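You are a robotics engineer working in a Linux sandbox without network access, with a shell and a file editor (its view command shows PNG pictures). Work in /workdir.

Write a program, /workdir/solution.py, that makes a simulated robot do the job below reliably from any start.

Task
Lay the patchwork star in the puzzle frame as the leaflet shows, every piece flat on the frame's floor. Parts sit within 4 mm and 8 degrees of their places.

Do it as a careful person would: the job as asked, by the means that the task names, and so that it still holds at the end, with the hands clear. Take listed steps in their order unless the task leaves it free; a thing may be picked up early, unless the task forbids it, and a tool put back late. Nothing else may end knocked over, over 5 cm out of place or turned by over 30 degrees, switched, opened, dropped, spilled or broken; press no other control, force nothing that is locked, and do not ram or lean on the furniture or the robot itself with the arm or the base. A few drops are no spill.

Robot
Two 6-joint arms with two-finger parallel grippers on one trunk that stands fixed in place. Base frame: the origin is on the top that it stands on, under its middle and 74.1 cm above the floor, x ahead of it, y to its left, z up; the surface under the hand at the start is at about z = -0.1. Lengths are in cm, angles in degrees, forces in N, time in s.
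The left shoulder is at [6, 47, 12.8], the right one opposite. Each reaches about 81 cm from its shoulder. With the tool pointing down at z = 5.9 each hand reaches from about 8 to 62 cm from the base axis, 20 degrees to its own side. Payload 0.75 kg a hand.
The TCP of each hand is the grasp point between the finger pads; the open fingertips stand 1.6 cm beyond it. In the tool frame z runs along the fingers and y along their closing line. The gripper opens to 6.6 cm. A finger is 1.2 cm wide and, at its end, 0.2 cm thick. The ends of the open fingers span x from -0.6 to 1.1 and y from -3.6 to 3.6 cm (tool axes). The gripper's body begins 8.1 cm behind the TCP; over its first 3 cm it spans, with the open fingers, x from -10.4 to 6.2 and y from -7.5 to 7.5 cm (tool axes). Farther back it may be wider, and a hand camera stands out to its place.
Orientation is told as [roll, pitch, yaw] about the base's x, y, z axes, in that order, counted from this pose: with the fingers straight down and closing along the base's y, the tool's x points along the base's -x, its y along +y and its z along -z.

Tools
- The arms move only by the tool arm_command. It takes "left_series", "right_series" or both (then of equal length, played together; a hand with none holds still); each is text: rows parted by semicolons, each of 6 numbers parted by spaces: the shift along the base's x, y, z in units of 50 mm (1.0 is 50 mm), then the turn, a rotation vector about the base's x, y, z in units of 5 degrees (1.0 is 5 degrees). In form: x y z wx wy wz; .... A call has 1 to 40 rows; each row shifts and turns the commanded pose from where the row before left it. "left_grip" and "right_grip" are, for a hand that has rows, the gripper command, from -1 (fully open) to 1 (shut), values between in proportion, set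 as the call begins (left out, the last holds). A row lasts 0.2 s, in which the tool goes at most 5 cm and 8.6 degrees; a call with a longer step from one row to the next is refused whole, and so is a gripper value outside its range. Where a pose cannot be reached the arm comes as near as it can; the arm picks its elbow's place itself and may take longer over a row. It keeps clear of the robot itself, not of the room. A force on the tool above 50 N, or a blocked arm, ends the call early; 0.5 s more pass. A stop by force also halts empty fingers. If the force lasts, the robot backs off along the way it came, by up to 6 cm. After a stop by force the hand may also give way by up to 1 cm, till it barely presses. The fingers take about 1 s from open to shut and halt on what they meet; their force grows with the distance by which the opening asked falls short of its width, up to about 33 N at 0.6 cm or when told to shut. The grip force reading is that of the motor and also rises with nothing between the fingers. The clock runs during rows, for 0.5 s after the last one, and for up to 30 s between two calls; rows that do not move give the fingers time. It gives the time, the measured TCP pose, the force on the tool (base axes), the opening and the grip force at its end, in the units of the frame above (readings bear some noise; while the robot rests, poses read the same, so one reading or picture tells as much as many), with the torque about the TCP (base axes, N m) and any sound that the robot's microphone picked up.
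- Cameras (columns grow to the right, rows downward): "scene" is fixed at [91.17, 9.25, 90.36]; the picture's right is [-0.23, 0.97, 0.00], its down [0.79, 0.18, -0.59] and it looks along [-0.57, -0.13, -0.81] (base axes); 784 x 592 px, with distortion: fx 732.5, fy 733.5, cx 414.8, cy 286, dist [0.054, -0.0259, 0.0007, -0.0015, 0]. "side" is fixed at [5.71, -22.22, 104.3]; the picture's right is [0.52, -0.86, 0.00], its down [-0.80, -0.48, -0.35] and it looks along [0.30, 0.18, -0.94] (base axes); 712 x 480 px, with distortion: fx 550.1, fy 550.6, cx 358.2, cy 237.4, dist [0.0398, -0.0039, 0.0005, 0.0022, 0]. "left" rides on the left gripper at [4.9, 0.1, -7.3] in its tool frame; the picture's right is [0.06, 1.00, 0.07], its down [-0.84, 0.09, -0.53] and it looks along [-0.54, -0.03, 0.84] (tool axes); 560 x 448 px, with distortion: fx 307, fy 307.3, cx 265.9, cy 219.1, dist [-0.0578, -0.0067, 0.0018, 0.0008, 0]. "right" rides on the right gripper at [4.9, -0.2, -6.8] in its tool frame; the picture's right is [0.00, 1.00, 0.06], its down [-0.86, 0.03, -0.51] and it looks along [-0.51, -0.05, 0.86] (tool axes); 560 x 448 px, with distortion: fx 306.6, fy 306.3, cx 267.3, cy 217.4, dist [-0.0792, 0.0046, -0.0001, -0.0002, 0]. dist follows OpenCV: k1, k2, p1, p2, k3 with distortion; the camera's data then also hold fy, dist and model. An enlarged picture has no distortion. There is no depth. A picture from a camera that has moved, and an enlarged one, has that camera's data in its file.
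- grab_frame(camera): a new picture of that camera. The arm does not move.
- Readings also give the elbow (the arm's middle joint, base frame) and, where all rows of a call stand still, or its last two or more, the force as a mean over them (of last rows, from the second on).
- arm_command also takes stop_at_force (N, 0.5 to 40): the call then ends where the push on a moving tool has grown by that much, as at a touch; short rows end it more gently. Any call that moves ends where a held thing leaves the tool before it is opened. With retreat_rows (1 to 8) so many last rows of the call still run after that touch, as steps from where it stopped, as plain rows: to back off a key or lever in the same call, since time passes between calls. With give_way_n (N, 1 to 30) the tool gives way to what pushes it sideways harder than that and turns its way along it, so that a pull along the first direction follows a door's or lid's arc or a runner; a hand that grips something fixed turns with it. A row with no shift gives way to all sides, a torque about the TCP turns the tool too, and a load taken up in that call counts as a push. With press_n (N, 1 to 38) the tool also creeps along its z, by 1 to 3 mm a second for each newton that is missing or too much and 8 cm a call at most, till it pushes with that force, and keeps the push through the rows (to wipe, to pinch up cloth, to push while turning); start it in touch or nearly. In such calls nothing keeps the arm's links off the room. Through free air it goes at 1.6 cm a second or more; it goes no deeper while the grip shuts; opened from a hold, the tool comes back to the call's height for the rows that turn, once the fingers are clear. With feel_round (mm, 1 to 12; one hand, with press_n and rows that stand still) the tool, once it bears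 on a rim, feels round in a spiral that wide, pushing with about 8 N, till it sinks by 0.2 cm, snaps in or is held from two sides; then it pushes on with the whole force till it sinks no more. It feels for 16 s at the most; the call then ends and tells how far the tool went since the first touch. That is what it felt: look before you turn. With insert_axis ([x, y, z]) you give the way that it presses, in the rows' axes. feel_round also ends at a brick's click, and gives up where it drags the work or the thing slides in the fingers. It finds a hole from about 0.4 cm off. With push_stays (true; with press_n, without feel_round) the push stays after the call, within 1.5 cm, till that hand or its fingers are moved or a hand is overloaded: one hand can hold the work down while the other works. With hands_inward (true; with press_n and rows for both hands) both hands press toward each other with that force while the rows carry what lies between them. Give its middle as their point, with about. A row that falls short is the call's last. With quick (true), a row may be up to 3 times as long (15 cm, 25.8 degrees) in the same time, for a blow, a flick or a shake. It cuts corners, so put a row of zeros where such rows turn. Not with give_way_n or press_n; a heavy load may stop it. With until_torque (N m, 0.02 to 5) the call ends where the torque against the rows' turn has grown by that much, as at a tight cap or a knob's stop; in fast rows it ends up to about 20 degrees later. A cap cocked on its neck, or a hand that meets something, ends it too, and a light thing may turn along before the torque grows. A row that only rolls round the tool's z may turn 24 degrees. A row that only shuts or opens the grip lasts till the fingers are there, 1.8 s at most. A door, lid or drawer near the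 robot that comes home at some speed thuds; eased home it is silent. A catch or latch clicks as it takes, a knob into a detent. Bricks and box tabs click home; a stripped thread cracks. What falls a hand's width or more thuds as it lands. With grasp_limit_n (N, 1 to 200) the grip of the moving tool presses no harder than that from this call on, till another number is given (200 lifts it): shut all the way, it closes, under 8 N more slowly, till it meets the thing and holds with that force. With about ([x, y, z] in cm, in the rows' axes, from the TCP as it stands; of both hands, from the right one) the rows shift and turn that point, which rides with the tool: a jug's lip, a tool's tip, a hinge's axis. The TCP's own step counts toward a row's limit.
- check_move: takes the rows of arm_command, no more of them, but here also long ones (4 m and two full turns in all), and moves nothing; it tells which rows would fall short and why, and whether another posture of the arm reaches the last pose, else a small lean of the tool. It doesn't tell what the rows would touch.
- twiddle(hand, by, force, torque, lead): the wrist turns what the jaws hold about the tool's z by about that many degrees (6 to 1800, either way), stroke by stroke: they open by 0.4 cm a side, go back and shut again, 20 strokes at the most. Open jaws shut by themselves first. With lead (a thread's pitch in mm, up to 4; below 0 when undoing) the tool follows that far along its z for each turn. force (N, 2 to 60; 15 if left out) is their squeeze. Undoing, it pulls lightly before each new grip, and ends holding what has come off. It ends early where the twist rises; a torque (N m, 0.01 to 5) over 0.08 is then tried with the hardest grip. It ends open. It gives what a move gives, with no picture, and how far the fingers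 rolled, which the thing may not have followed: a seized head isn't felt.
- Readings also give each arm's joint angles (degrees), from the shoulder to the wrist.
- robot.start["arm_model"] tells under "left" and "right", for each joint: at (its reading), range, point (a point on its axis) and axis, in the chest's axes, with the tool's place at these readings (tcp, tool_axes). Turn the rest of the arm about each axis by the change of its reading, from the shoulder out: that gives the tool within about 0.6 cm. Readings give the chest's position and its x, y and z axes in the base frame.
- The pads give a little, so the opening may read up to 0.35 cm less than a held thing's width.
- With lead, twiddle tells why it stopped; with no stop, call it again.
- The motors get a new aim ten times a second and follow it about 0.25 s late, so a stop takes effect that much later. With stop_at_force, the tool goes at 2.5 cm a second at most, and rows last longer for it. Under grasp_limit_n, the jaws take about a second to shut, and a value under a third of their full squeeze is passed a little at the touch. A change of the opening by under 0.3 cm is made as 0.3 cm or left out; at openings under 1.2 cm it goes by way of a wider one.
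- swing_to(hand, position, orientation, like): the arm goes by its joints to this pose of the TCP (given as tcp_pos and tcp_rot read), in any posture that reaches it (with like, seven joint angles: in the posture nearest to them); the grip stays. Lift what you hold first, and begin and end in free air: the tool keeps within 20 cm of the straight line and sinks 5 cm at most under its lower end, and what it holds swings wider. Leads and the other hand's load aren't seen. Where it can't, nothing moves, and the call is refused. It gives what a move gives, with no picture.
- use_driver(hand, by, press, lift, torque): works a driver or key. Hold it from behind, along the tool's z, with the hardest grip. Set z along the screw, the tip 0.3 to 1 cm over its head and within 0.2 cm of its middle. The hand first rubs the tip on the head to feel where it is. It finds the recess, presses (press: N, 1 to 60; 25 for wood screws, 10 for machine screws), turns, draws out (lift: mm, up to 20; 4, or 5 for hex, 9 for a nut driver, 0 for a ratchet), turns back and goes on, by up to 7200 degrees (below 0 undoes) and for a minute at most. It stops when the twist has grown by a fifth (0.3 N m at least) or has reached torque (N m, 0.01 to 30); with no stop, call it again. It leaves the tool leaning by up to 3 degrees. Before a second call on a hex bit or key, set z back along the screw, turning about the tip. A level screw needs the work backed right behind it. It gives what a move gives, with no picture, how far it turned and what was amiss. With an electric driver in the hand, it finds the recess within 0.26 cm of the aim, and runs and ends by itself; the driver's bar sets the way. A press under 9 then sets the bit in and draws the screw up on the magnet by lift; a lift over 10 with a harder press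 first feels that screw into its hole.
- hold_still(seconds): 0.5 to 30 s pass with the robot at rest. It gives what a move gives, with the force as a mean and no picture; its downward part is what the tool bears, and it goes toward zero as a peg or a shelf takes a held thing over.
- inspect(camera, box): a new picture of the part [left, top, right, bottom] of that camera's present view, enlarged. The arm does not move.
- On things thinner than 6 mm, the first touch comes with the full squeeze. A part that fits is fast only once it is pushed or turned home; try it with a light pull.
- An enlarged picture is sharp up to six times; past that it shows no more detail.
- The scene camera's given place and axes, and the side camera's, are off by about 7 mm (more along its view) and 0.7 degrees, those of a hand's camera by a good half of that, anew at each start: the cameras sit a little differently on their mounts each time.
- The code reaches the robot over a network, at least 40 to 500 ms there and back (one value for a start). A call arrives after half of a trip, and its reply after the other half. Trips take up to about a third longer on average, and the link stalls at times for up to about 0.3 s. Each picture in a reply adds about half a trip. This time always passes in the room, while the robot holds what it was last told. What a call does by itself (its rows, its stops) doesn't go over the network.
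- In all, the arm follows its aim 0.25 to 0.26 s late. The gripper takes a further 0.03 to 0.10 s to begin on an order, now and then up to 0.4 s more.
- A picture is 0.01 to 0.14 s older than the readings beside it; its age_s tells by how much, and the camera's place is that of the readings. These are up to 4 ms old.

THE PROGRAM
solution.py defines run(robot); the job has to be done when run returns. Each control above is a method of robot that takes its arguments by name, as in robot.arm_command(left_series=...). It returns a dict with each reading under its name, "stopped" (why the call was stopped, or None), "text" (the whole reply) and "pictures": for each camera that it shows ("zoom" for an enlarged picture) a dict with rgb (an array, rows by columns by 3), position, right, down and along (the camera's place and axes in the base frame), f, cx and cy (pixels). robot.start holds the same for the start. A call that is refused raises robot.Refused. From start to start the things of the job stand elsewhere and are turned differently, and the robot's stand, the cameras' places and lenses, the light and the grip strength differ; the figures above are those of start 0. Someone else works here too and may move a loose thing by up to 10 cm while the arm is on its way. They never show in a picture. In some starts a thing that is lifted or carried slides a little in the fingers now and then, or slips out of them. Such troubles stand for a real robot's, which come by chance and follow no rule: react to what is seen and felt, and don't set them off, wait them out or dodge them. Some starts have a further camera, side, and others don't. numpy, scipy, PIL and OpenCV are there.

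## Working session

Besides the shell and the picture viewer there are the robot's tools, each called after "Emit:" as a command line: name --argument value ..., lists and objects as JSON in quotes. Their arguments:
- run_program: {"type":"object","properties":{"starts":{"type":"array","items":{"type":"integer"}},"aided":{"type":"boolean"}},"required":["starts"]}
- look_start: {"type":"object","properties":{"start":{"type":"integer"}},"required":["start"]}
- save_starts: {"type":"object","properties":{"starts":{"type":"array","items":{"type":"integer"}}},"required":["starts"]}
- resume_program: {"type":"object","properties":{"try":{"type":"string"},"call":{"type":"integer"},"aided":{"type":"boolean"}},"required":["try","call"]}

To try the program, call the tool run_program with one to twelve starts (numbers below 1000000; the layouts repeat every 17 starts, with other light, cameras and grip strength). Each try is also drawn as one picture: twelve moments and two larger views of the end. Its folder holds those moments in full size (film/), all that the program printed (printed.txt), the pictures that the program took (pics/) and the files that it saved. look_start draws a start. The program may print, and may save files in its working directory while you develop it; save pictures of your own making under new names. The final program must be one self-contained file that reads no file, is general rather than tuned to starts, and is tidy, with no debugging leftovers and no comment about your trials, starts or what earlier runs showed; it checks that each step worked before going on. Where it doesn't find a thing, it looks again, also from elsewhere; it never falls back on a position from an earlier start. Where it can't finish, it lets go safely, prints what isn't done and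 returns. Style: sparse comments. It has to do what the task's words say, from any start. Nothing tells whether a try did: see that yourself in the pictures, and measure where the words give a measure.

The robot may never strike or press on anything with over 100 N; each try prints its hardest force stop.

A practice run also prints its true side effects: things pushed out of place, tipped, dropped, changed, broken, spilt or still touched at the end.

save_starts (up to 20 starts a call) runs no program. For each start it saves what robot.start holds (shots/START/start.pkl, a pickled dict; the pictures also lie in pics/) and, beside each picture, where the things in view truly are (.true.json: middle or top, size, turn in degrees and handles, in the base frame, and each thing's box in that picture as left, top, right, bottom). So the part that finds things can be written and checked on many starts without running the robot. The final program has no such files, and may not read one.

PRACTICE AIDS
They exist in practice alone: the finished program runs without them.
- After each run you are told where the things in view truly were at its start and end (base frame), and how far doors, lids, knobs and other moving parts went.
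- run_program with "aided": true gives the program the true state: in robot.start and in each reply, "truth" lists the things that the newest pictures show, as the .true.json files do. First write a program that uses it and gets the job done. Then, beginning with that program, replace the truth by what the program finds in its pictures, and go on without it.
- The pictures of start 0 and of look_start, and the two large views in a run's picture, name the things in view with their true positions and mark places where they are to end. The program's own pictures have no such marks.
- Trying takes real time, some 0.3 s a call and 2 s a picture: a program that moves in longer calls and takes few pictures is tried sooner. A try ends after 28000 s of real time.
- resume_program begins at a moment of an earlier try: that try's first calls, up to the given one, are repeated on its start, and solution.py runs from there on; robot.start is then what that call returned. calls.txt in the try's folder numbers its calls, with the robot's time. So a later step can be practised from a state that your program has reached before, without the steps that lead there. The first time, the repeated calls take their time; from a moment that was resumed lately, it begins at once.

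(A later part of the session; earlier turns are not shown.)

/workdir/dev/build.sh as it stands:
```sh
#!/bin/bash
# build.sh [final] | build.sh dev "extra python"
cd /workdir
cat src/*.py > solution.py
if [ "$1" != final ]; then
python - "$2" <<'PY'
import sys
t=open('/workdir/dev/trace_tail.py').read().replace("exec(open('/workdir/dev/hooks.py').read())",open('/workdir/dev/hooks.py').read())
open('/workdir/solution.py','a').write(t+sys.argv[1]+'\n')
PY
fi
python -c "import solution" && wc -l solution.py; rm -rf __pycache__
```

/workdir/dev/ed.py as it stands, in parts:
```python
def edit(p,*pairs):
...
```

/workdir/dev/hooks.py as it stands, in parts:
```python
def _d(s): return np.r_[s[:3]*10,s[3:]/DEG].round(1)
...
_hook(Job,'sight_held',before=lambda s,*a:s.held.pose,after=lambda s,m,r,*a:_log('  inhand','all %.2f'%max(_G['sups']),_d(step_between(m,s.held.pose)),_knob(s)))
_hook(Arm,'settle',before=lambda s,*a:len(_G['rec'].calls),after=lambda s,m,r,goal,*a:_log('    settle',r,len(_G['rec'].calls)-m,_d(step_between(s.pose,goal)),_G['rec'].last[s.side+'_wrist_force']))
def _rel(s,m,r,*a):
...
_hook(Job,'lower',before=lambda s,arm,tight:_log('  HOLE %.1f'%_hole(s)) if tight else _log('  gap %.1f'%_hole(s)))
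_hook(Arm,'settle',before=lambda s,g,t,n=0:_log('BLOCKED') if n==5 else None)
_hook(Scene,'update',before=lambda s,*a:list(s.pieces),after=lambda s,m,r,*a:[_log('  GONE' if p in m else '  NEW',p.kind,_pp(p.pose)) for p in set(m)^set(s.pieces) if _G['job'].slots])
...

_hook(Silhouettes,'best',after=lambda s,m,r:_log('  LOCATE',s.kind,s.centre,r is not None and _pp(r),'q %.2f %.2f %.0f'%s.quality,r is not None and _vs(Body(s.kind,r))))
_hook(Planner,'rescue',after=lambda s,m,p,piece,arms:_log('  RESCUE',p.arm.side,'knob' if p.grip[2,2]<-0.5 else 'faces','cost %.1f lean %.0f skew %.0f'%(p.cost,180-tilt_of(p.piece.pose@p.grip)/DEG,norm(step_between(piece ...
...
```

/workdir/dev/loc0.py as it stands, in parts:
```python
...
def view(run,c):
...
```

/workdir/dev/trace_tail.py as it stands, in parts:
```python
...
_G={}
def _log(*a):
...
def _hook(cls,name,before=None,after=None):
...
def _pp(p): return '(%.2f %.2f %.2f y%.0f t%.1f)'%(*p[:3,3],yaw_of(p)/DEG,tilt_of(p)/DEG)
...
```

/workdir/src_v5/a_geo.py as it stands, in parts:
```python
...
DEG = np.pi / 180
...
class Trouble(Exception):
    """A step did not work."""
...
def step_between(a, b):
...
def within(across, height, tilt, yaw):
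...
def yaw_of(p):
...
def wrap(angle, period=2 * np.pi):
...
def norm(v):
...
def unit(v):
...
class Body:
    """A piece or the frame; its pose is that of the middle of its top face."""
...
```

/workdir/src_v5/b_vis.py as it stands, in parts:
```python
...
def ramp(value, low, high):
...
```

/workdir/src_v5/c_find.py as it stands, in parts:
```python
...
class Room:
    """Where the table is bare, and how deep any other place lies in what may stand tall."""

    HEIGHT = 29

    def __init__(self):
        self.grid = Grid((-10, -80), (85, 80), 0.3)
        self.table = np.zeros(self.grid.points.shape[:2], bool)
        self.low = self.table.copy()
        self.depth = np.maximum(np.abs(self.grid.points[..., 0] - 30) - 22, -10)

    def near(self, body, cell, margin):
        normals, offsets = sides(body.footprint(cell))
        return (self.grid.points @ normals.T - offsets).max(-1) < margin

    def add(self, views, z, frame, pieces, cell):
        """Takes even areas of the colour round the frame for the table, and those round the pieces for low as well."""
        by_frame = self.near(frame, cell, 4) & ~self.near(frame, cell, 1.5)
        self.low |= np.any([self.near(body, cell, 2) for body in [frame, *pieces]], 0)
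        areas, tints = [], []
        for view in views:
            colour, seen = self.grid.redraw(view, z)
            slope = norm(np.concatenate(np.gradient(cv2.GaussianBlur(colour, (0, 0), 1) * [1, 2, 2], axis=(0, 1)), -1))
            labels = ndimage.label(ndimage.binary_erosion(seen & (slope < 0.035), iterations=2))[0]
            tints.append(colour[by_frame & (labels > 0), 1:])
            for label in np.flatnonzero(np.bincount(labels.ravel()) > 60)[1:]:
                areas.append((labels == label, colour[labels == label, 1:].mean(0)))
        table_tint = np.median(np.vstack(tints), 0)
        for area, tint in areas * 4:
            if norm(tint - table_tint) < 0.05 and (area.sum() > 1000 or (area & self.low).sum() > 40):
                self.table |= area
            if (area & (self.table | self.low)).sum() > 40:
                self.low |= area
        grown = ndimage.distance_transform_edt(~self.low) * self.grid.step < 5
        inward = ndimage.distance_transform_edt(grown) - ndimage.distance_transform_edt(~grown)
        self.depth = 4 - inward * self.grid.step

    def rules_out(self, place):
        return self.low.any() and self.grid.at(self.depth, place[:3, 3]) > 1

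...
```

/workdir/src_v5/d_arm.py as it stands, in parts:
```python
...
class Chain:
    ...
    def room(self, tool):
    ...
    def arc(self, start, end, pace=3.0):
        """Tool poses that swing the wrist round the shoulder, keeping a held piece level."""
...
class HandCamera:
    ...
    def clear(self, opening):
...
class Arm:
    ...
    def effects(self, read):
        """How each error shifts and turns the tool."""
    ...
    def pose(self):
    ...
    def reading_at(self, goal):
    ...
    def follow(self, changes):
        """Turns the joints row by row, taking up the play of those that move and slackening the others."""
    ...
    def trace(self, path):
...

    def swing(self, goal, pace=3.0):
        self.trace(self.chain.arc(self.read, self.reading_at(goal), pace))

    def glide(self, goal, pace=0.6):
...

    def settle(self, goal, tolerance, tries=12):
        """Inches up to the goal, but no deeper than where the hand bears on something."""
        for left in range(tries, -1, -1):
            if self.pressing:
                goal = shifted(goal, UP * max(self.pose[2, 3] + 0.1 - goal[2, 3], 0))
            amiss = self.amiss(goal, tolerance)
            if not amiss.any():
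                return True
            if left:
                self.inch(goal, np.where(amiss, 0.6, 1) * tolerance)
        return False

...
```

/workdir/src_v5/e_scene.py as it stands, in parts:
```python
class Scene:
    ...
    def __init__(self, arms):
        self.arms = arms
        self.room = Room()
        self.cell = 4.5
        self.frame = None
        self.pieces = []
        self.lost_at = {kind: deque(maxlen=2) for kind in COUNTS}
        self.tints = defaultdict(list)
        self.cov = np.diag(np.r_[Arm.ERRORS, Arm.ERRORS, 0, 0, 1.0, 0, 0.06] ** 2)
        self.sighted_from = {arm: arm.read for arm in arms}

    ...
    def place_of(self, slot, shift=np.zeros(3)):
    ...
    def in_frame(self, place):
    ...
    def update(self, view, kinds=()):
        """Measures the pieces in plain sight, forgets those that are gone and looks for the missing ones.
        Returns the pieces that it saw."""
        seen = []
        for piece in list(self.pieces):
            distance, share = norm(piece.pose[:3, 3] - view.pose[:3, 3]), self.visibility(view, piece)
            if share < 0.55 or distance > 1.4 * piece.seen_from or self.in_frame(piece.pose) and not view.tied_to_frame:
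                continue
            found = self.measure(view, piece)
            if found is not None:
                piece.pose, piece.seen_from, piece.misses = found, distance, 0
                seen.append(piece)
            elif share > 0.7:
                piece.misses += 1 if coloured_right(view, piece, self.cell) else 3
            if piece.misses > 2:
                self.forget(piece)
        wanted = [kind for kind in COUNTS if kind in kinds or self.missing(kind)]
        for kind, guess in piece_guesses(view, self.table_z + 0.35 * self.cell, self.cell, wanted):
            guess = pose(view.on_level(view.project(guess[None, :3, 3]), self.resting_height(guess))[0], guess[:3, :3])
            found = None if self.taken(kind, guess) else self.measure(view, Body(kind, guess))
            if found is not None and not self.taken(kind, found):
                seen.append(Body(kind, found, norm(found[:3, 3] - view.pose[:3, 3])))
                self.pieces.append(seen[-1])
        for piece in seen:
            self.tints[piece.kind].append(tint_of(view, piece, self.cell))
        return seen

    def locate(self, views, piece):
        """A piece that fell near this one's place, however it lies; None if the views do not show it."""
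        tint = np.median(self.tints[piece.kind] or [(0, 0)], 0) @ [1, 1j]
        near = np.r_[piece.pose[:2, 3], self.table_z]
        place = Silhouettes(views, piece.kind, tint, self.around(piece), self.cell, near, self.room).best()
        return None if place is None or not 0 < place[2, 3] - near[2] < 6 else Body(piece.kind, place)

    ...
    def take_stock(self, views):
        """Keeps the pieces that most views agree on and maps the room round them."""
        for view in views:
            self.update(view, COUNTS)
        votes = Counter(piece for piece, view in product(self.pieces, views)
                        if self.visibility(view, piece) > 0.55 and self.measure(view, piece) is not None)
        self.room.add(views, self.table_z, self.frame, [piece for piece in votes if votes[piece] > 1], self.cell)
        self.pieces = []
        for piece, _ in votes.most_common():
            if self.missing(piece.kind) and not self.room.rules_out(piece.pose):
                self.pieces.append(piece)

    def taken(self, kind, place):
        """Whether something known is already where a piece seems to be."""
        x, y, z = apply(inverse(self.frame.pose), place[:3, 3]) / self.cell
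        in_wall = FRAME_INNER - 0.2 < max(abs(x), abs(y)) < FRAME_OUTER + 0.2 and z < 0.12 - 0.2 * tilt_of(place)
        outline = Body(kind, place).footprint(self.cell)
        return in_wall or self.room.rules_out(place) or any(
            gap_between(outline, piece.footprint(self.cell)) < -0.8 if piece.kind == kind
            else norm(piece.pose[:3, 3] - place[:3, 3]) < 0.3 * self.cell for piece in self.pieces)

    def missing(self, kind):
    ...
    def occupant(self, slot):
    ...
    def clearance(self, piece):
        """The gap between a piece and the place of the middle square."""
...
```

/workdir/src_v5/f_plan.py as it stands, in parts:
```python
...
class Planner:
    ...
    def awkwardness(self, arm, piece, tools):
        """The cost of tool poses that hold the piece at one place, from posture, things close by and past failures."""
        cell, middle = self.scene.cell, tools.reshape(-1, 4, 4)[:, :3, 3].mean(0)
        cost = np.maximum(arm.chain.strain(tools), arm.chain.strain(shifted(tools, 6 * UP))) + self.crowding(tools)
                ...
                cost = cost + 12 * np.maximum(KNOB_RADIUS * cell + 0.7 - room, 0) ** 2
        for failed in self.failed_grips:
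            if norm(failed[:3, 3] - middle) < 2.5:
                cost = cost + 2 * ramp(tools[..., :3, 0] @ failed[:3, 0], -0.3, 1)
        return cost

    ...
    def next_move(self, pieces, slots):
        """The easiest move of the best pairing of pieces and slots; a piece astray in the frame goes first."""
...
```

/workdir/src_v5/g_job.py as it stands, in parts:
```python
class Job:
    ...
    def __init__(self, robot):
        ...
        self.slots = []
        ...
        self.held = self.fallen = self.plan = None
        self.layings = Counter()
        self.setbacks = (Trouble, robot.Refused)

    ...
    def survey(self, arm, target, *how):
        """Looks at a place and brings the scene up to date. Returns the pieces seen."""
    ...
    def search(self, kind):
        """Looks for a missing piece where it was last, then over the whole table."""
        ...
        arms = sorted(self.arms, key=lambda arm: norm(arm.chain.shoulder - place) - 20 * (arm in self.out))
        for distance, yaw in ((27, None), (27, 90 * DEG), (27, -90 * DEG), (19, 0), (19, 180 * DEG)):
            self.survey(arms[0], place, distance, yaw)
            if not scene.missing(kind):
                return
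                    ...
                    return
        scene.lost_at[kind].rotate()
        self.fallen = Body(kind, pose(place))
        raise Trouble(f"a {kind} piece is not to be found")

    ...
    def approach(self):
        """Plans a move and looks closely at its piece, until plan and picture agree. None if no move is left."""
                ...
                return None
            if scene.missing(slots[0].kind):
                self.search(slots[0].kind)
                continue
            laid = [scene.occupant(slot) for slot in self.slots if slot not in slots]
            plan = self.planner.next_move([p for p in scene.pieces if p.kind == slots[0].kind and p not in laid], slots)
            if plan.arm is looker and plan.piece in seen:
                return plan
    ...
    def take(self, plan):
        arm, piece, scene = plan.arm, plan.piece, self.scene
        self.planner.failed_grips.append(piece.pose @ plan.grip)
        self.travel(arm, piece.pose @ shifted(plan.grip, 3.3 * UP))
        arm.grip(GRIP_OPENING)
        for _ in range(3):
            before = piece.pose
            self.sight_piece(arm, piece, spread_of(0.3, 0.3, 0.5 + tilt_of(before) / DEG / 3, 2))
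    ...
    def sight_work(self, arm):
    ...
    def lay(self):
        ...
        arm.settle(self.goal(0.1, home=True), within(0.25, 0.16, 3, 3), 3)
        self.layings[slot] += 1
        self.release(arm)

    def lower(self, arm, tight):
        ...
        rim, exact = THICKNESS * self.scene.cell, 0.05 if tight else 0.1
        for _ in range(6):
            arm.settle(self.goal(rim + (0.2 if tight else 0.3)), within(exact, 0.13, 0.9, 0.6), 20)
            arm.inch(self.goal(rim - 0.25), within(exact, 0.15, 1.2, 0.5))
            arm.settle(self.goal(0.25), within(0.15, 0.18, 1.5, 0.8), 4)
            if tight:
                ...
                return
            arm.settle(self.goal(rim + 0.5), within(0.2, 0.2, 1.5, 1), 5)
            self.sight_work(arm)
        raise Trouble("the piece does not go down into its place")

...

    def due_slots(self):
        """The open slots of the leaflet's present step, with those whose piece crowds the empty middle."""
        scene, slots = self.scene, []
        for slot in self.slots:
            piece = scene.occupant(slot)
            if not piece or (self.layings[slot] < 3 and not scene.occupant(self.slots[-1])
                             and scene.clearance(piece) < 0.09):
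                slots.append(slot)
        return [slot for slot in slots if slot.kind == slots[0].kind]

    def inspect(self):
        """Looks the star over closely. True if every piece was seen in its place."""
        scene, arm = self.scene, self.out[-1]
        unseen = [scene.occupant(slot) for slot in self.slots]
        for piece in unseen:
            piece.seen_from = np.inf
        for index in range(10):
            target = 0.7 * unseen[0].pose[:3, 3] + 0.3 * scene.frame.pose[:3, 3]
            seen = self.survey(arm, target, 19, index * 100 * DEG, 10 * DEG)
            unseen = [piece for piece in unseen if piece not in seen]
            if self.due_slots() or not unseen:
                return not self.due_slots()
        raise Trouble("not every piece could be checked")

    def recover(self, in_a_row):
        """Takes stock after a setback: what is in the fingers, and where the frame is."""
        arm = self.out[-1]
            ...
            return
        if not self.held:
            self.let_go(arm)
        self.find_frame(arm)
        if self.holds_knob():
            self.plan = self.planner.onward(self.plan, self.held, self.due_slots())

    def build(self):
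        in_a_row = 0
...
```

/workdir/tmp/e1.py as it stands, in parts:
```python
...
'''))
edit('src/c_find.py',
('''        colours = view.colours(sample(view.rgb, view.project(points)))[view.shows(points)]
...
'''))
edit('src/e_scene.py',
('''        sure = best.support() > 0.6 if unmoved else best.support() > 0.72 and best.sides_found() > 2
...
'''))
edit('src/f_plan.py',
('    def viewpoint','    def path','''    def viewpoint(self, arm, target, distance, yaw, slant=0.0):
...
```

```bash
cd /workdir/dev; cat ed.py; cat > e_.py <<'E'
from ed import edit
edit('src/d_arm.py',
('''    def swing(self, goal, pace=3.0):
        self.trace(self.chain.arc(self.read, self.reading_at(goal), pace))
''','''    def rise(self, height):
        """Lifts the tool by the shoulder alone, so that it does not drag what it bears on."""
        slope = self.effects(self.read)[2, 1] * self.chain.signs[1]
        self.follow([np.eye(6)[1] * height / slope / 3] * 3)
'''),
('''    def settle(self, goal, tolerance, tries=12):''','''    def settle(self, goal, tolerance, tries=12, until_touch=False):'''),
('''            if self.pressing:
                goal =''','''            if self.pressing and until_touch:
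                break
            if self.pressing:
                goal ='''))
edit('src/c_find.py',
('''    def add(self, views, z, frame, pieces, cell):''','''    def add(self, views, z, frame, pieces, cell, shoulders):'''),
('''                self.low |= area
        grown =''','''                self.low |= area
        from_arms = np.min([norm(self.grid.points - shoulder[:2]) for shoulder in shoulders], 0)
        self.mark_low((self.COLUMN_RADIUS < from_arms) & (from_arms < self.FOOT_RADIUS))

    def mark_low(self, area):
        self.low |= area
        grown ='''),
('''    HEIGHT = 29
''','''    HEIGHT = 29
    COLUMN_RADIUS, FOOT_RADIUS = 6.5, 12
'''))
edit('src/e_scene.py',
('''        self.tints = defaultdict(list)
''','''        self.tints = defaultdict(list)
        self.sightings = defaultdict(list)
'''),
('''            if found is not None and not self.taken(kind, found):
''','''            if found is not None and not self.taken(kind, found) and self.credible(view, Body(kind, found)):
'''),
('''    def locate(self, views, piece):''','''    def credible(self, view, piece):
        """Whether a piece lies low, unlike a drawing on the leaflet: by the map, or as seen from two directions."""
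        ray = unit(piece.pose[:3, 3] - view.pose[:3, 3])
        for place, other_ray in self.sightings[piece.kind]:
            same = norm(place[:3, 3] - piece.pose[:3, 3]) < 1.2 and abs(wrap(yaw_of(place) - yaw_of(piece.pose), piece.period)) < 0.15
            if same and norm(ray - other_ray) > 0.3 and self.room.rules_out(piece.pose):
                self.room.mark_low(self.room.near(piece, self.cell, 2))
        self.sightings[piece.kind].append((piece.pose, ray))
        return not self.room.rules_out(piece.pose)

    def locate(self, views, piece):'''),
('''        self.room.add(views, self.table_z, self.frame, [piece for piece in votes if votes[piece] > 1], self.cell)
        self.pieces = []
        for piece, _ in votes.most_common():
            if self.missing(piece.kind) and not self.room.rules_out(piece.pose):
                self.pieces.append(piece)
''','''        self.room.add(views, self.table_z, self.frame, [piece for piece in votes if votes[piece] > 1], self.cell,
                      [arm.chain.shoulder for arm in self.arms])
        self.pieces = []
        for piece, _ in votes.most_common():
            if self.room.rules_out(piece.pose):
                self.lost_at[piece.kind].append(piece.pose[:3, 3])
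            elif self.missing(piece.kind):
                self.pieces.append(piece)
'''),
('''        return in_wall or self.room.rules_out(place) or any(
''','''        return in_wall or any(
'''))
edit('src/f_plan.py',
('''        for failed in self.failed_grips:
            if norm(failed[:3, 3] - middle) < 2.5:
                cost = cost + 2 * ramp(tools[..., :3, 0] @ failed[:3, 0], -0.3, 1)
''','''        for by_arm, failed in self.failed_grips:
            if norm(failed[:2, 3] - middle[:2]) < 2.5:
                cost = cost + 1.6 * ramp(tools[..., :3, 0] @ failed[:3, 0], -0.3, 1) + 0.4 * (by_arm is arm)
'''))
edit('src/g_job.py',
('''        self.layings = Counter()
''','''        self.layings, self.faults = Counter(), Counter()
        self.sought = set()
        self.blocked = False
'''),
('''        for distance, yaw in ((27, None), (27, 90 * DEG), (27, -90 * DEG), (19, 0), (19, 180 * DEG)):
            self.survey(arms[0], place, distance, yaw)
''','''        for distance, yaw, slant in ((27, arms[0].yaw / DEG, 0), (27, 90, 25), (27, -90, 25), (19, 0, 20), (19, 180, 20)):
            self.survey(arms[0], place, distance, yaw * DEG, slant * DEG)
'''),
('''        scene.lost_at[kind].rotate()
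''','''        scene.lost_at[kind].rotate()
        self.sought.add(kind)
'''),
('''            if scene.missing(slots[0].kind):
                self.search(slots[0].kind)
                continue
            laid = [scene.occupant(slot) for slot in self.slots if slot not in slots]
            plan = self.planner.next_move([p for p in scene.pieces if p.kind == slots[0].kind and p not in laid], slots)
''','''            kind, laid = slots[0].kind, [scene.occupant(slot) for slot in self.slots if slot not in slots]
            pieces = [piece for piece in scene.pieces if piece.kind == kind and piece not in laid]
            if scene.missing(kind) and not (pieces and kind in self.sought):
                self.search(kind)
                continue
            plan = self.planner.next_move(pieces, slots)
'''),
('''append(piece.pose @ plan.grip)''','''append((arm, piece.pose @ plan.grip))'''),
('''        for _ in range(6):
            arm.settle(self.goal(rim +''','''        for _ in range(3):
            arm.settle(self.goal(rim +'''),
('''within(0.15, 0.18, 1.5, 0.8), 4)''','''within(0.15, 0.18, 1.5, 0.8), 4, until_touch=True)'''),
('''            arm.settle(self.goal(rim + 0.5), within(0.2, 0.2, 1.5, 1), 5)
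            self.sight_work(arm)
''','''            arm.rise(0.5)
            arm.settle(self.goal(rim + 0.5), within(0.2, 0.2, 1.5, 1), 5)
            self.sight_work(arm)
        self.blocked = True
        self.layings.clear()
        self.planner.failed_grips.append((arm, arm.pose))
'''),
('''    def due_slots(self):''','''    def recover(self''','''    def due_slots(self):
        """The open slots of the leaflet's present step, with those whose piece is doubtful or crowds the empty middle."""
        scene, slots = self.scene, []
        for slot in self.slots:
            piece = scene.occupant(slot)
            if not piece or self.faults[slot] > 1 or (self.layings[slot] < 3 and not scene.occupant(self.slots[-1])
                                                      and scene.clearance(piece) < 0.09):
                slots.append(slot)
        return [slot for slot in slots if slot.kind == slots[0].kind]

    def inspect(self):
        """Looks closely at every piece in the frame. True if the star is complete."""
        scene, arm, self.blocked = self.scene, self.out[-1], False
        unseen = [piece for piece in scene.pieces if scene.in_frame(piece.pose)]
        for piece in unseen:
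            piece.seen_from = np.inf
        for index in range(10):
            target = 0.7 * [*unseen, scene.frame][0].pose[:3, 3] + 0.3 * scene.frame.pose[:3, 3]
            seen = self.survey(arm, target, 19, index * 100 * DEG, 10 * DEG)
            unseen = [piece for piece in unseen if piece in scene.pieces and piece not in seen]
            if not unseen:
                self.faults.update(self.due_slots())
                return not self.due_slots()
        raise Trouble("not every piece could be checked")

'''),
('''self.held, self.due_slots())''','''self.held, [] if self.blocked else self.due_slots())'''),
('''                if not self.held:
                    self.plan = self.approach()
                    if self.plan:
                        self.take(self.plan)
                    elif self.inspect():
                        return
''','''                if not self.held:
                    if (self.blocked or not self.due_slots()) and self.inspect():
                        return
                    self.plan = self.approach()
                    if self.plan:
                        self.take(self.plan)
'''),
('''        self.layings[slot] += 1
''','''        self.layings[slot] += 1
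        self.faults[slot] = 0
'''))
E
python e_.py; cd ..; diff <(cat src_v5/g_job.py) src/g_job.py | grep -c '^[<>]'; grep -n "def recover" -B3 -A2 src/g_job.py; cat dev/faults.py; cat dev/resume.py
```

```text
def edit(p,*pairs):
    p='/workdir/'+p; s=open(p).read()
    for pr in pairs:
        if len(pr)==3:
            a=s.index(pr[0]); b=s.index(pr[1],a) if pr[1] else len(s); s=s[:a]+pr[2]+s[b:]
        else:
            assert s.count(pr[0])==1,(s.count(pr[0]),pr[0]); s=s.replace(*pr)
    open(p,'w').write(s)
54
339-                return not self.due_slots()
340-        raise Trouble("not every piece could be checked")
341-
342:    def recover(self, in_a_row):
343-        """Takes stock after a setback: what is in the fingers, and where the frame is."""
344-        arm = self.out[-1]

def _rng():
    if 'rng' not in _G: _G['rng']=np.random.default_rng(int(abs(sum(_G['rec'].start['left_tcp_pos'])+_G['rec'].start['pictures']['left']['f'])*1000)); _G['drops']=0; _G['shift']=int(_G['rng'].integers(1,30)); _G['n']=0
    return _G['rng']
def _shift(s):
    r=_rng(); _G['n']+=1
    if _G['n']!=_G['shift']: return
    sc=s.scene; a=r.uniform(0,6.28); d=r.uniform(2,9); T=sc.frame.pose@flat(d*np.cos(a),d*np.sin(a),0,r.uniform(-20,20)*DEG)@inverse(sc.frame.pose)
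    for b in [p for p in sc.pieces if sc.in_frame(p.pose)]+[sc.frame]: b.pose=T@b.pose
    _log('FAULT shift %.1f'%d,yaw_of(T)/DEG,'held' if s.held else '')
def _drop(s):
    r=_rng(); arm=s.plan.arm
    if _G['drops']>=5 or r.random()>0.28 or s.scene.in_frame(s.plan.piece.pose): return _shift(s)
    _G['drops']+=1; path=arm.chain.arc(arm.pose,s.goal(s.CARRY)); p=path[int(r.uniform(0.2,0.9)*(len(path)-1))]
    s.travel(arm,shifted(p,UP*(s.scene.table_z+1.55*s.scene.cell+3-p[2,3]))); arm.grip(1.9); arm.grip(0)
    b=Body(s.held.kind,arm.pose@s.held.pose); _G['rec'].grab_frame(camera=arm.side); _log('FAULT drop',b.kind,'inframe' if s.scene.in_frame(b.pose) else '',_pp(b.pose),_vs(b))
    raise Trouble('dropped')
_hook(Job,'lay',before=_drop)
_hook(Job,'approach',before=_shift)

_run2=run
def run(robot):
    import glob
    t=robot.start['t']
    for f in glob.glob('/workdir/runs/020_start2[134]/rec.pkl'):
        st,calls=_pk.load(open(f,'rb'))
        if any(isinstance(c[2],dict) and norm(np.subtract(c[2].get('left_tcp_pos',0),robot.start['left_tcp_pos']))+norm(np.subtract(c[2].get('right_tcp_pos',0),robot.start['right_tcp_pos']))<0.3 and abs(c[2]['t']-t)<3 for c in calls): break
    kind,place={'21':('white',(38,-14,1)),'23':('green',(36,-21.5,1)),'24':('red',(30.5,28.5,1))}[f[-10:-8]]
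    class R:
        Refused=robot.Refused
        def __getattr__(s,n): return getattr(robot,n)
    r=R(); up=';'.join(['0 0 0.3 0 0 0']*8)
    r.start={**st,**robot.arm_command(left_series=up,right_series=up,left_grip=-1,right_grip=-1)}
    r.start['pictures']={c:robot.grab_frame(camera=c)['pictures'][c] for c in ('left','right')}; r.start['truth']=robot.grab_frame(camera='scene')['truth']
    _hook(Job,'build',before=lambda s:setattr(s,'fallen',Body(kind,pose(place))))
    def stop(s):
        _log('DONE',s.scene.missing(kind)); raise RuntimeError('rescued')
    _hook(Job,'approach',before=stop)
    _run2(r)
```

```bash
cd /workdir/dev; python - <<'E'
s=open('hooks.py').read()
s=s.replace("_hook(Arm,'settle',before=lambda s,g,t,n=0:_log('BLOCKED') if n==5 else None)","_hook(Arm,'rise',before=lambda s,h:s.pose,after=lambda s,m,r,h:_log('BLOCKED',_d(step_between(m,s.pose))))")
s=s.replace("before=lambda s,*a:len(_G['rec'].calls),after=lambda s,m,r,goal,*a:","before=lambda s,*a,**k:len(_G['rec'].calls),after=lambda s,m,r,goal,*a,**k:")
s=s.replace("'q %.2f %.2f %.0f'%s.quality,","")
s+="_hook(Scene,'credible',before=lambda s,v,p:s.room.rules_out(p.pose),after=lambda s,m,r,v,p:m and _log('  CREDIBLE',r,p.kind,_pp(p.pose)))\n"
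open('hooks.py','w').write(s)
E
sed -i '/self.quality = /d' ../src/c_find.py; ./build.sh dev; rm -f ../tmp/a.png; time python prep.py 025 room
```

```text
1916 solution.py
025_start38 True
025_start39 False
025_start40 True
025_start41 True
025_start42 True
025_start43 True
025_start44 True
025_start45 True
025_start46 True
025_start47 True
025_start48 True
025_start49 True
real	2m46.588s
user	2m49.583s
sys	0m2.124s
```

View /workdir/tmp/a.png

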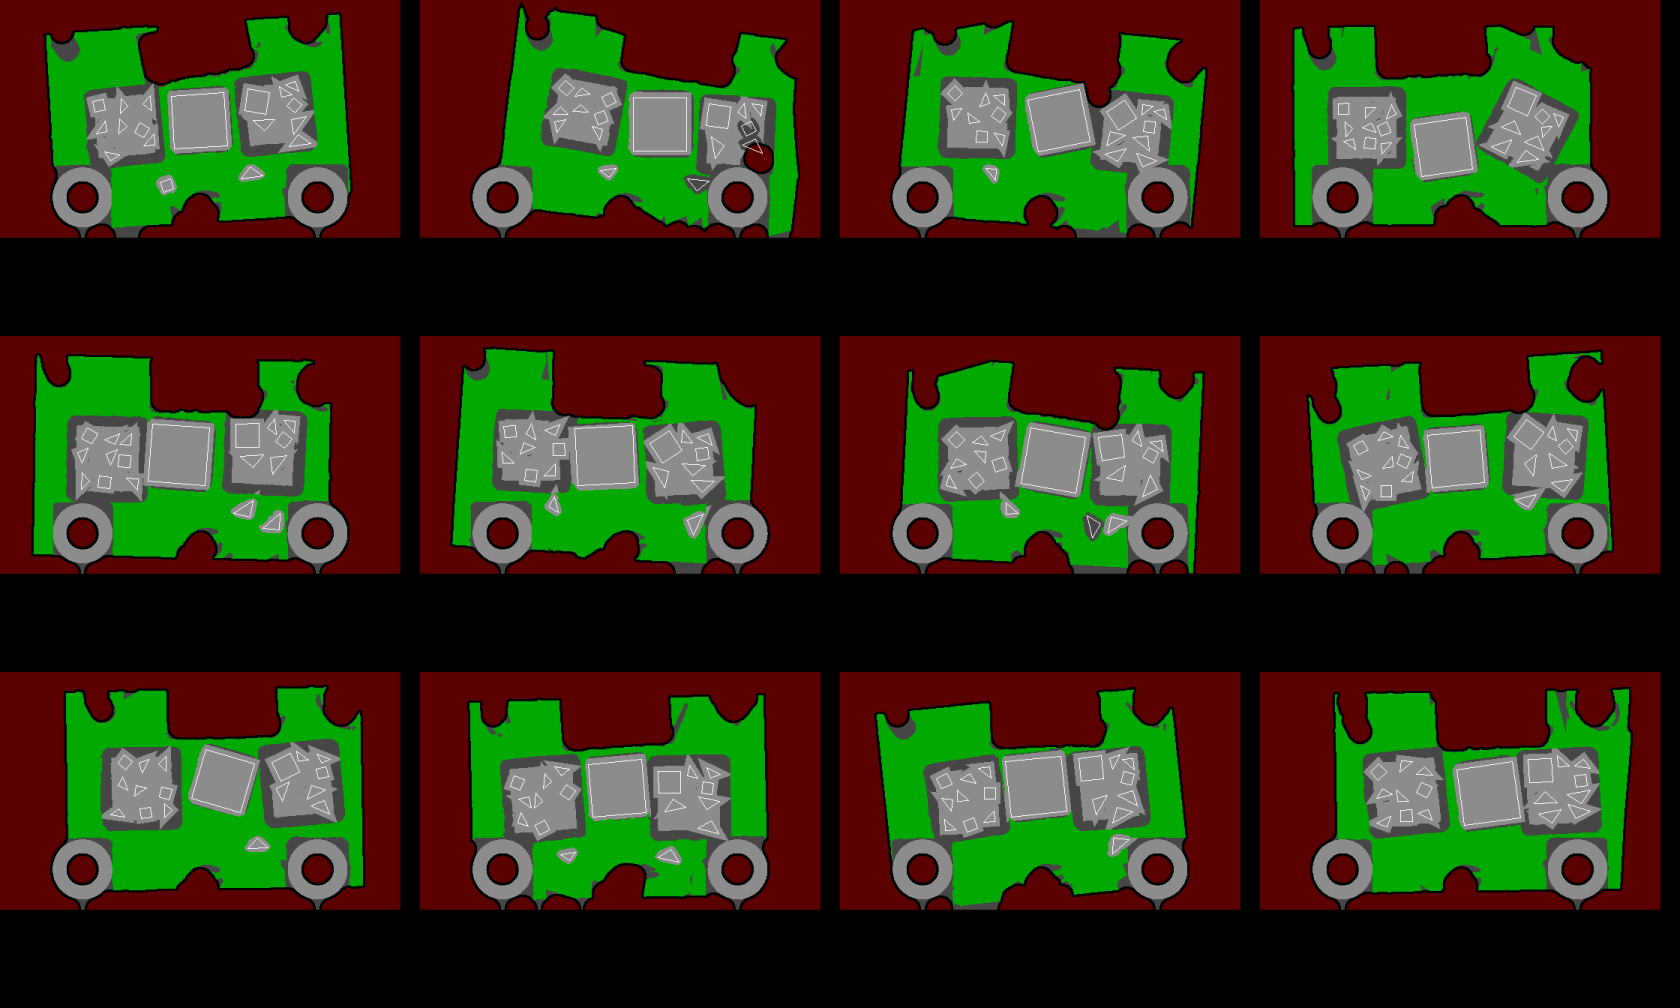

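```bash
cd /workdir/dev; cat > faults2.py <<'E'

_lay=Job.lay
def _mislay(s):
    if not _G['rec'].start.get('truth'): return _lay(s)
    if 'bad' not in _G:
        r=_G['rng']=np.random.default_rng(int(abs(sum(_G['rec'].start['left_tcp_pos'])+_G['rec'].start['pictures']['left']['f'])*1000)); _G['bad']={int(r.integers(4,12)),int(r.integers(12,16))}
    slot=s.plan.slot; i=s.slots.index(slot)
    if i not in _G['bad']: return _lay(s)
    out=slot.outward; slot.outward=slot.offset*_G['rng'].uniform(0.3,0.6)
    try: _lay(s)
    finally: slot.outward=out
    _G['bad'].remove(i); P=s.scene.place_of(slot,out); p=min(s.scene.pieces,key=lambda p:norm(p.pose[:3,3]-P[:3,3]))
    _log('FAULT mislaid',i,_d(step_between(P,p.pose))); p.pose,p.seen_from=P,0
Job.lay=_mislay
E
./build.sh dev "$(cat faults2.py)"
```

```text
1929 solution.py
```

Emit:
run_program --starts '[39,41,36,22,29,33]' --aided true

```text
start 39: the program ran to its end; ended at 2749 s after 1411 calls; force stops 0; side effects: none; picture: runs/026_start39/film.png
truly, at the start (base frame, cm): puzzle frame middle [35.2, -15.5, 0.9], turned -90.0 degrees; large square middle [38.5, -38.7, 1.7], turned 172.0 degrees; red triangle middle [34.1, 23.7, 1.7], turned -169.0 degrees; red triangle middle [39.7, 15.9, 1.7], turned 131.0 degrees; red triangle middle [31.4, 9.8, 1.7], turned 72.0 degrees; red triangle middle [41.1, -53.5, 1.7], turned 81.0 degrees; blue triangle middle [16.9, 5.0, 1.2], turned -35.0 degrees; blue triangle middle [38.8, 24.0, 1.7], turned 134.0 degrees; blue triangle middle [46.3, 15.2, 1.7], turned 144.0 degrees; blue triangle middle [40.6, -49.3, 1.7], turned -128.0 degrees; large triangle middle [13.0, -30.5, 1.2], turned -51.0 degrees; large triangle middle [19.8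, -52.8, 1.7], turned 153.0 degrees; large triangle middle [25.8, -36.7, 1.7], turned 55.0 degrees; large triangle middle [25.6, -51.9, 1.7], turned 114.0 degrees; small square middle [44.6, 4.7, 1.7], turned 114.0 degrees; small square middle [37.5, 7.7, 1.7], turned 22.0 degrees
truly, at the end (base frame, cm): puzzle frame middle [35.3, -15.4, 0.9], turned -89.0 degrees; large square middle [35.2, -15.6, 2.6], turned 91.0 degrees; red triangle middle [42.0, -13.4, 2.6], turned -89.0 degrees; red triangle middle [32.9, -8.7, 2.6], turned 1.0 degrees; red triangle middle [28.6, -17.9, 2.6], turned 91.0 degrees; red triangle middle [37.6, -22.2, 2.6], turned -179.0 degrees; blue triangle middle [42.0, -17.8, 2.6], turned 1.0 degrees; blue triangle middle [37.5, -8.7, 2.6], turned 90.0 degrees; blue triangle middle [28.4, -13.3, 2.6], turned 178.0 degrees; blue triangle middle [33.0, -22.2, 2.6], turned -89.0 degrees; large triangle middle [44.2, -15.6, 2.6], turned -44.0 degrees; large triangle middle [35.3, -24.4, 2.6], turned -134.0 degrees; large triangle middle [35.1, -6.5, 2.6], turned 46.0 degrees; large triangle middle [26.3, -15.8, 2.6], turned 136.0 degrees; small square middle [42.0, -22.1, 2.6], turned 1.0 degrees; small square middle [41.9, -8.7, 2.6], turned 0.0 degrees
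The star is laid.
truth max [3.73 0.92 0.   3.  ]

start 41: the program ran to its end; ended at 1974 s after 880 calls; force stops 0; side effects: none; picture: runs/026_start41/film.png
truly, at the start (base frame, cm): puzzle frame middle [25.9, 6.8, 0.5], turned 8.0 degrees; large square middle [43.8, -24.5, 1.2], turned 66.0 degrees; red triangle middle [39.8, 28.3, 1.2], turned 25.0 degrees; red triangle middle [39.4, 35.7, 1.2], turned 177.0 degrees; red triangle middle [33.0, 45.8, 1.2], turned 45.0 degrees; red triangle middle [36.4, -38.3, 1.2], turned 67.0 degrees; blue triangle middle [26.5, 44.3, 1.2], turned 100.0 degrees; blue triangle middle [25.1, 29.3, 1.2], turned -177.0 degrees; blue triangle middle [31.7, -34.7, 1.2], turned -176.0 degrees; blue triangle middle [32.6, 36.3, 1.2], turned 117.0 degrees; large triangle middle [27.2, -16.4, 1.2], turned -28.0 degrees; large triangle middle [20.1, -26.8, 1.2], turned 143.0 degrees; large triangle middle [32.0, -20.0, 1.2], turned 114.0 degrees; large triangle middle [26.2, -29.4, 1.2], turned 113.0 degrees; small square middle [27.2, 36.0, 1.2], turned -96.0 degrees; small square middle [33.0, 30.2, 1.2], turned 22.0 degrees
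truly, at the end (base frame, cm): puzzle frame middle [26.3, 6.5, 0.5], turned 8.0 degrees; large square middle [26.3, 6.4, 2.1], turned 8.0 degrees; red triangle middle [32.5, 9.7, 2.1], turned -81.0 degrees; red triangle middle [29.5, 0.3, 2.1], turned -172.0 degrees; red triangle middle [23.1, 12.8, 2.1], turned 10.0 degrees; red triangle middle [20.1, 3.4, 2.1], turned 97.0 degrees; blue triangle middle [27.5, 13.3, 2.1], turned 98.0 degrees; blue triangle middle [19.4, 7.8, 2.1], turned -171.0 degrees; blue triangle middle [24.9, -0.4, 2.1], turned -82.0 degrees; blue triangle middle [33.1, 5.3, 2.1], turned 8.0 degrees; large triangle middle [34.9, 7.9, 2.1], turned -37.0 degrees; large triangle middle [17.6, 5.4, 2.1], turned 144.0 degrees; large triangle middle [27.5, -2.1, 2.1], turned -127.0 degrees; large triangle middle [25.1, 15.1, 2.1], turned 53.0 degrees; small square middle [18.8, 12.1, 2.1], turned -82.0 degrees; small square middle [31.8, 14.0, 2.1], turned 8.0 degrees
The star is laid.
truth max [2.24 0.87 0.   2.  ]

start 36: the program ran to its end; ended at 1576 s after 842 calls; force stops 0; side effects: none; picture: runs/026_start36/film.png
truly, at the start (base frame, cm): puzzle frame middle [32.8, -2.3, 0.8], turned -85.0 degrees; large square middle [44.2, -30.2, 1.6], turned 94.0 degrees; red triangle middle [26.3, 20.1, 1.6], turned -95.0 degrees; red triangle middle [44.5, 28.8, 1.6], turned -171.0 degrees; red triangle middle [46.7, 18.8, 1.6], turned -171.0 degrees; red triangle middle [47.8, -45.3, 1.6], turned 99.0 degrees; blue triangle middle [27.8, 35.8, 1.6], turned -16.0 degrees; blue triangle middle [33.8, 36.7, 1.6], turned -171.0 degrees; blue triangle middle [35.9, 25.5, 1.6], turned 135.0 degrees; blue triangle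 middle [47.8, -38.7, 1.6], turned -78.0 degrees; large triangle middle [26.7, -31.4, 1.6], turned 122.0 degrees; large triangle middle [25.2, -41.8, 1.6], turned 143.0 degrees; large triangle middle [37.1, -28.7, 1.6], turned -47.0 degrees; large triangle middle [36.1, -42.6, 1.6], turned -40.0 degrees; small square middle [26.3, 27.5, 1.6], turned -40.0 degrees; small square middle [38.5, 17.1, 1.6], turned 27.0 degrees
truly, at the end (base frame, cm): puzzle frame middle [32.6, -1.8, 0.8], turned -86.0 degrees; large square middle [32.6, -1.7, 2.7], turned 94.0 degrees; red triangle middle [29.5, 5.4, 2.7], turned 4.0 degrees; red triangle middle [25.4, -4.8, 2.7], turned 96.0 degrees; red triangle middle [39.8, 1.3, 2.7], turned -86.0 degrees; red triangle middle [35.5, -9.0, 2.7], turned -176.0 degrees; blue triangle middle [40.1, -3.6, 2.7], turned 4.0 degrees; blue triangle middle [25.1, 0.3, 2.7], turned -176.0 degrees; blue triangle middle [34.5, 5.8, 2.7], turned 92.0 degrees; blue triangle middle [30.6, -9.3, 2.7], turned -86.0 degrees; large triangle middle [31.7, 7.9, 2.7], turned 49.0 degrees; large triangle middle [22.9, -2.3, 2.7], turned 139.0 degrees; large triangle middle [33.3, -11.5, 2.7], turned -131.0 degrees; large triangle middle [42.3, -1.1, 2.7], turned -41.0 degrees; small square middle [24.8, 5.0, 2.7], turned 4.0 degrees; small square middle [39.4, 6.1, 2.7], turned 4.0 degrees
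The star is laid.
truth max [2.33 1.14 0.   2.  ]

start 22: the program ran to its end; ended at 1712 s after 850 calls; force stops 0; side effects: none; picture: runs/026_start22/film.png
truly, at the start (base frame, cm): puzzle frame middle [35.2, -15.5, 0.9], turned -90.0 degrees; large square middle [38.5, -38.7, 1.7], turned 172.0 degrees; red triangle middle [34.1, 23.7, 1.7], turned -169.0 degrees; red triangle middle [39.7, 15.9, 1.7], turned 131.0 degrees; red triangle middle [31.4, 9.8, 1.7], turned 72.0 degrees; red triangle middle [41.1, -53.5, 1.7], turned 81.0 degrees; blue triangle middle [16.9, 5.0, 1.2], turned -35.0 degrees; blue triangle middle [38.8, 24.0, 1.7], turned 134.0 degrees; blue triangle middle [46.3, 15.2, 1.7], turned 144.0 degrees; blue triangle middle [40.6, -49.3, 1.7], turned -128.0 degrees; large triangle middle [13.0, -30.5, 1.2], turned -51.0 degrees; large triangle middle [19.8, -52.8, 1.7], turned 153.0 degrees; large triangle middle [25.8, -36.7, 1.7], turned 55.0 degrees; large triangle middle [25.6, -51.9, 1.7], turned 114.0 degrees; small square middle [44.6, 4.7, 1.7], turned 114.0 degrees; small square middle [37.5, 7.7, 1.7], turned 22.0 degrees
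truly, at the end (base frame, cm): puzzle frame middle [34.9, -15.1, 0.9], turned -90.0 degrees; large square middle [34.9, -15.2, 2.6], turned 90.0 degrees; red triangle middle [41.7, -13.0, 2.6], turned -90.0 degrees; red triangle middle [32.8, -8.4, 2.6], turned 0.0 degrees; red triangle middle [28.1, -17.4, 2.6], turned 90.0 degrees; red triangle middle [37.2, -21.9, 2.6], turned -180.0 degrees; blue triangle middle [41.7, -17.5, 2.6], turned -1.0 degrees; blue triangle middle [28.1, -12.8, 2.6], turned 179.0 degrees; blue triangle middle [37.3, -8.4, 2.6], turned 90.0 degrees; blue triangle middle [32.6, -21.9, 2.6], turned -90.0 degrees; large triangle middle [43.9, -15.2, 2.6], turned -45.0 degrees; large triangle middle [34.9, -24.1, 2.6], turned -135.0 degrees; large triangle middle [35.0, -6.2, 2.6], turned 45.0 degrees; large triangle middle [26.0, -15.1, 2.6], turned 135.0 degrees; small square middle [41.6, -21.9, 2.6], turned 90.0 degrees; small square middle [41.7, -8.4, 2.6], turned 0.0 degrees
The star is laid.
truth max [2.18 0.92 0.   1.  ]

start 29: the program ran to its end; ended at 1976 s after 963 calls; force stops 0; side effects: none; picture: runs/026_start29/film.png
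truly, at the start (base frame, cm): puzzle frame middle [41.5, -9.2, 0.1], turned -106.0 degrees; large square middle [47.0, -34.2, 0.9], turned 25.0 degrees; red triangle middle [27.7, 32.7, 0.9], turned 127.0 degrees; red triangle middle [40.8, 29.6, 0.9], turned -116.0 degrees; red triangle middle [48.3, 13.5, 0.9], turned -137.0 degrees; red triangle middle [51.0, -49.4, 0.9], turned -67.0 degrees; blue triangle middle [29.8, 13.9, 0.9], turned 46.0 degrees; blue triangle middle [37.3, 23.7, 0.9], turned 168.0 degrees; blue triangle middle [47.5, 21.6, 0.9], turned -161.0 degrees; blue triangle middle [51.5, -41.0, 0.9], turned -82.0 degrees; large triangle middle [14.5, -23.1, 0.4], turned 136.0 degrees; large triangle middle [29.8, -47.8, 0.9], turned 111.0 degrees; large triangle middle [37.2, -34.3, 0.9], turned -154.0 degrees; large triangle middle [36.0, -46.5, 0.9], turned 161.0 degrees; small square middle [29.0, 21.5, 0.9], turned 9.0 degrees; small square middle [36.7, 13.5, 0.9], turned 75.0 degrees
truly, at the end (base frame, cm): puzzle frame middle [40.5, -9.1, 0.1], turned -106.0 degrees; large square middle [40.4, -9.2, 1.7], turned -17.0 degrees; red triangle middle [47.2, -8.8, 1.7], turned -105.0 degrees; red triangle middle [33.7, -9.4, 1.7], turned 75.0 degrees; red triangle middle [40.1, -2.3, 1.7], turned -16.0 degrees; red triangle middle [40.8, -15.8, 1.7], turned 164.0 degrees; blue triangle middle [46.0, -12.9, 1.7], turned -16.0 degrees; blue triangle middle [35.0, -5.2, 1.7], turned 165.0 degrees; blue triangle middle [44.2, -3.5, 1.7], turned 72.0 degrees; blue triangle middle [36.5, -14.5, 1.7], turned -106.0 degrees; large triangle middle [32.4, -6.7, 1.7], turned 119.0 degrees; large triangle middle [42.7, -0.9, 1.7], turned 29.0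 degrees; large triangle middle [38.0, -17.1, 1.7], turned -151.0 degrees; large triangle middle [48.6, -11.4, 1.7], turned -61.0 degrees; small square middle [32.6, -13.4, 1.7], turned -16.0 degrees; small square middle [36.1, -1.2, 1.7], turned 74.0 degrees
The star is laid.
truth max [2.33 0.47 0.   2.  ]

start 33: the program ran to its end; ended at 1740 s after 848 calls; force stops 0; side effects: none; picture: runs/026_start33/film.png
truly, at the start (base frame, cm): puzzle frame middle [37.1, -4.1, 1.0], turned 17.0 degrees; large square middle [40.5, -32.6, 1.8], turned -121.0 degrees; red triangle middle [27.5, 35.7, 1.8], turned -47.0 degrees; red triangle middle [37.0, 24.1, 1.8], turned -163.0 degrees; red triangle middle [42.9, 16.4, 1.8], turned -88.0 degrees; red triangle middle [36.4, 18.9, 1.8], turned -17.0 degrees; blue triangle middle [28.5, 18.6, 1.8], turned 26.0 degrees; blue triangle middle [37.0, 31.0, 1.8], turned -175.0 degrees; blue triangle middle [44.0, 26.0, 1.8], turned -60.0 degrees; blue triangle middle [44.0, -43.2, 1.8], turned -145.0 degrees; large triangle middle [21.1, -35.4, 1.8], turned 108.0 degrees; large triangle middle [25.2, -48.7, 1.8], turned 1.0 degrees; large triangle middle [29.9, -31.3, 1.8], turned 66.0 degrees; large triangle middle [30.0, -47.2, 1.8], turned 144.0 degrees; small square middle [12.3, 16.4, 1.3], turned 60.0 degrees; small square middle [37.5, -45.6, 1.8], turned 32.0 degrees
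truly, at the end (base frame, cm): puzzle frame middle [36.9, -3.7, 1.0], turned 16.0 degrees; large square middle [36.9, -3.7, 2.6], turned -164.0 degrees; red triangle middle [40.8, -9.3, 2.6], turned -164.0 degrees; red triangle middle [31.3, -7.6, 2.6], turned 106.0 degrees; red triangle middle [42.6, 0.1, 2.6], turned -73.0 degrees; red triangle middle [33.1, 1.8, 2.6], turned 16.0 degrees; blue triangle middle [37.3, 3.0, 2.9], turned 105.0 degrees; blue triangle middle [30.1, -3.3, 2.6], turned -165.0 degrees; blue triangle middle [43.7, -4.1, 2.6], turned 16.0 degrees; blue triangle middle [36.5, -10.5, 2.6], turned -74.0 degrees; large triangle middle [28.7, -6.1, 2.6], turned 151.0 degrees; large triangle middle [45.1, -1.6, 2.6], turned -29.0 degrees; large triangle middle [34.4, 4.4, 2.6], turned 61.0 degrees; large triangle middle [39.1, -11.9, 2.6], turned -119.0 degrees; small square middle [29.0, 0.7, 2.6], turned 16.0 degrees; small square middle [32.5, -11.6, 2.6], turned 16.0 degrees
The star is laid.
truth max [ 2.42  1.46 10.    1.  ]
```

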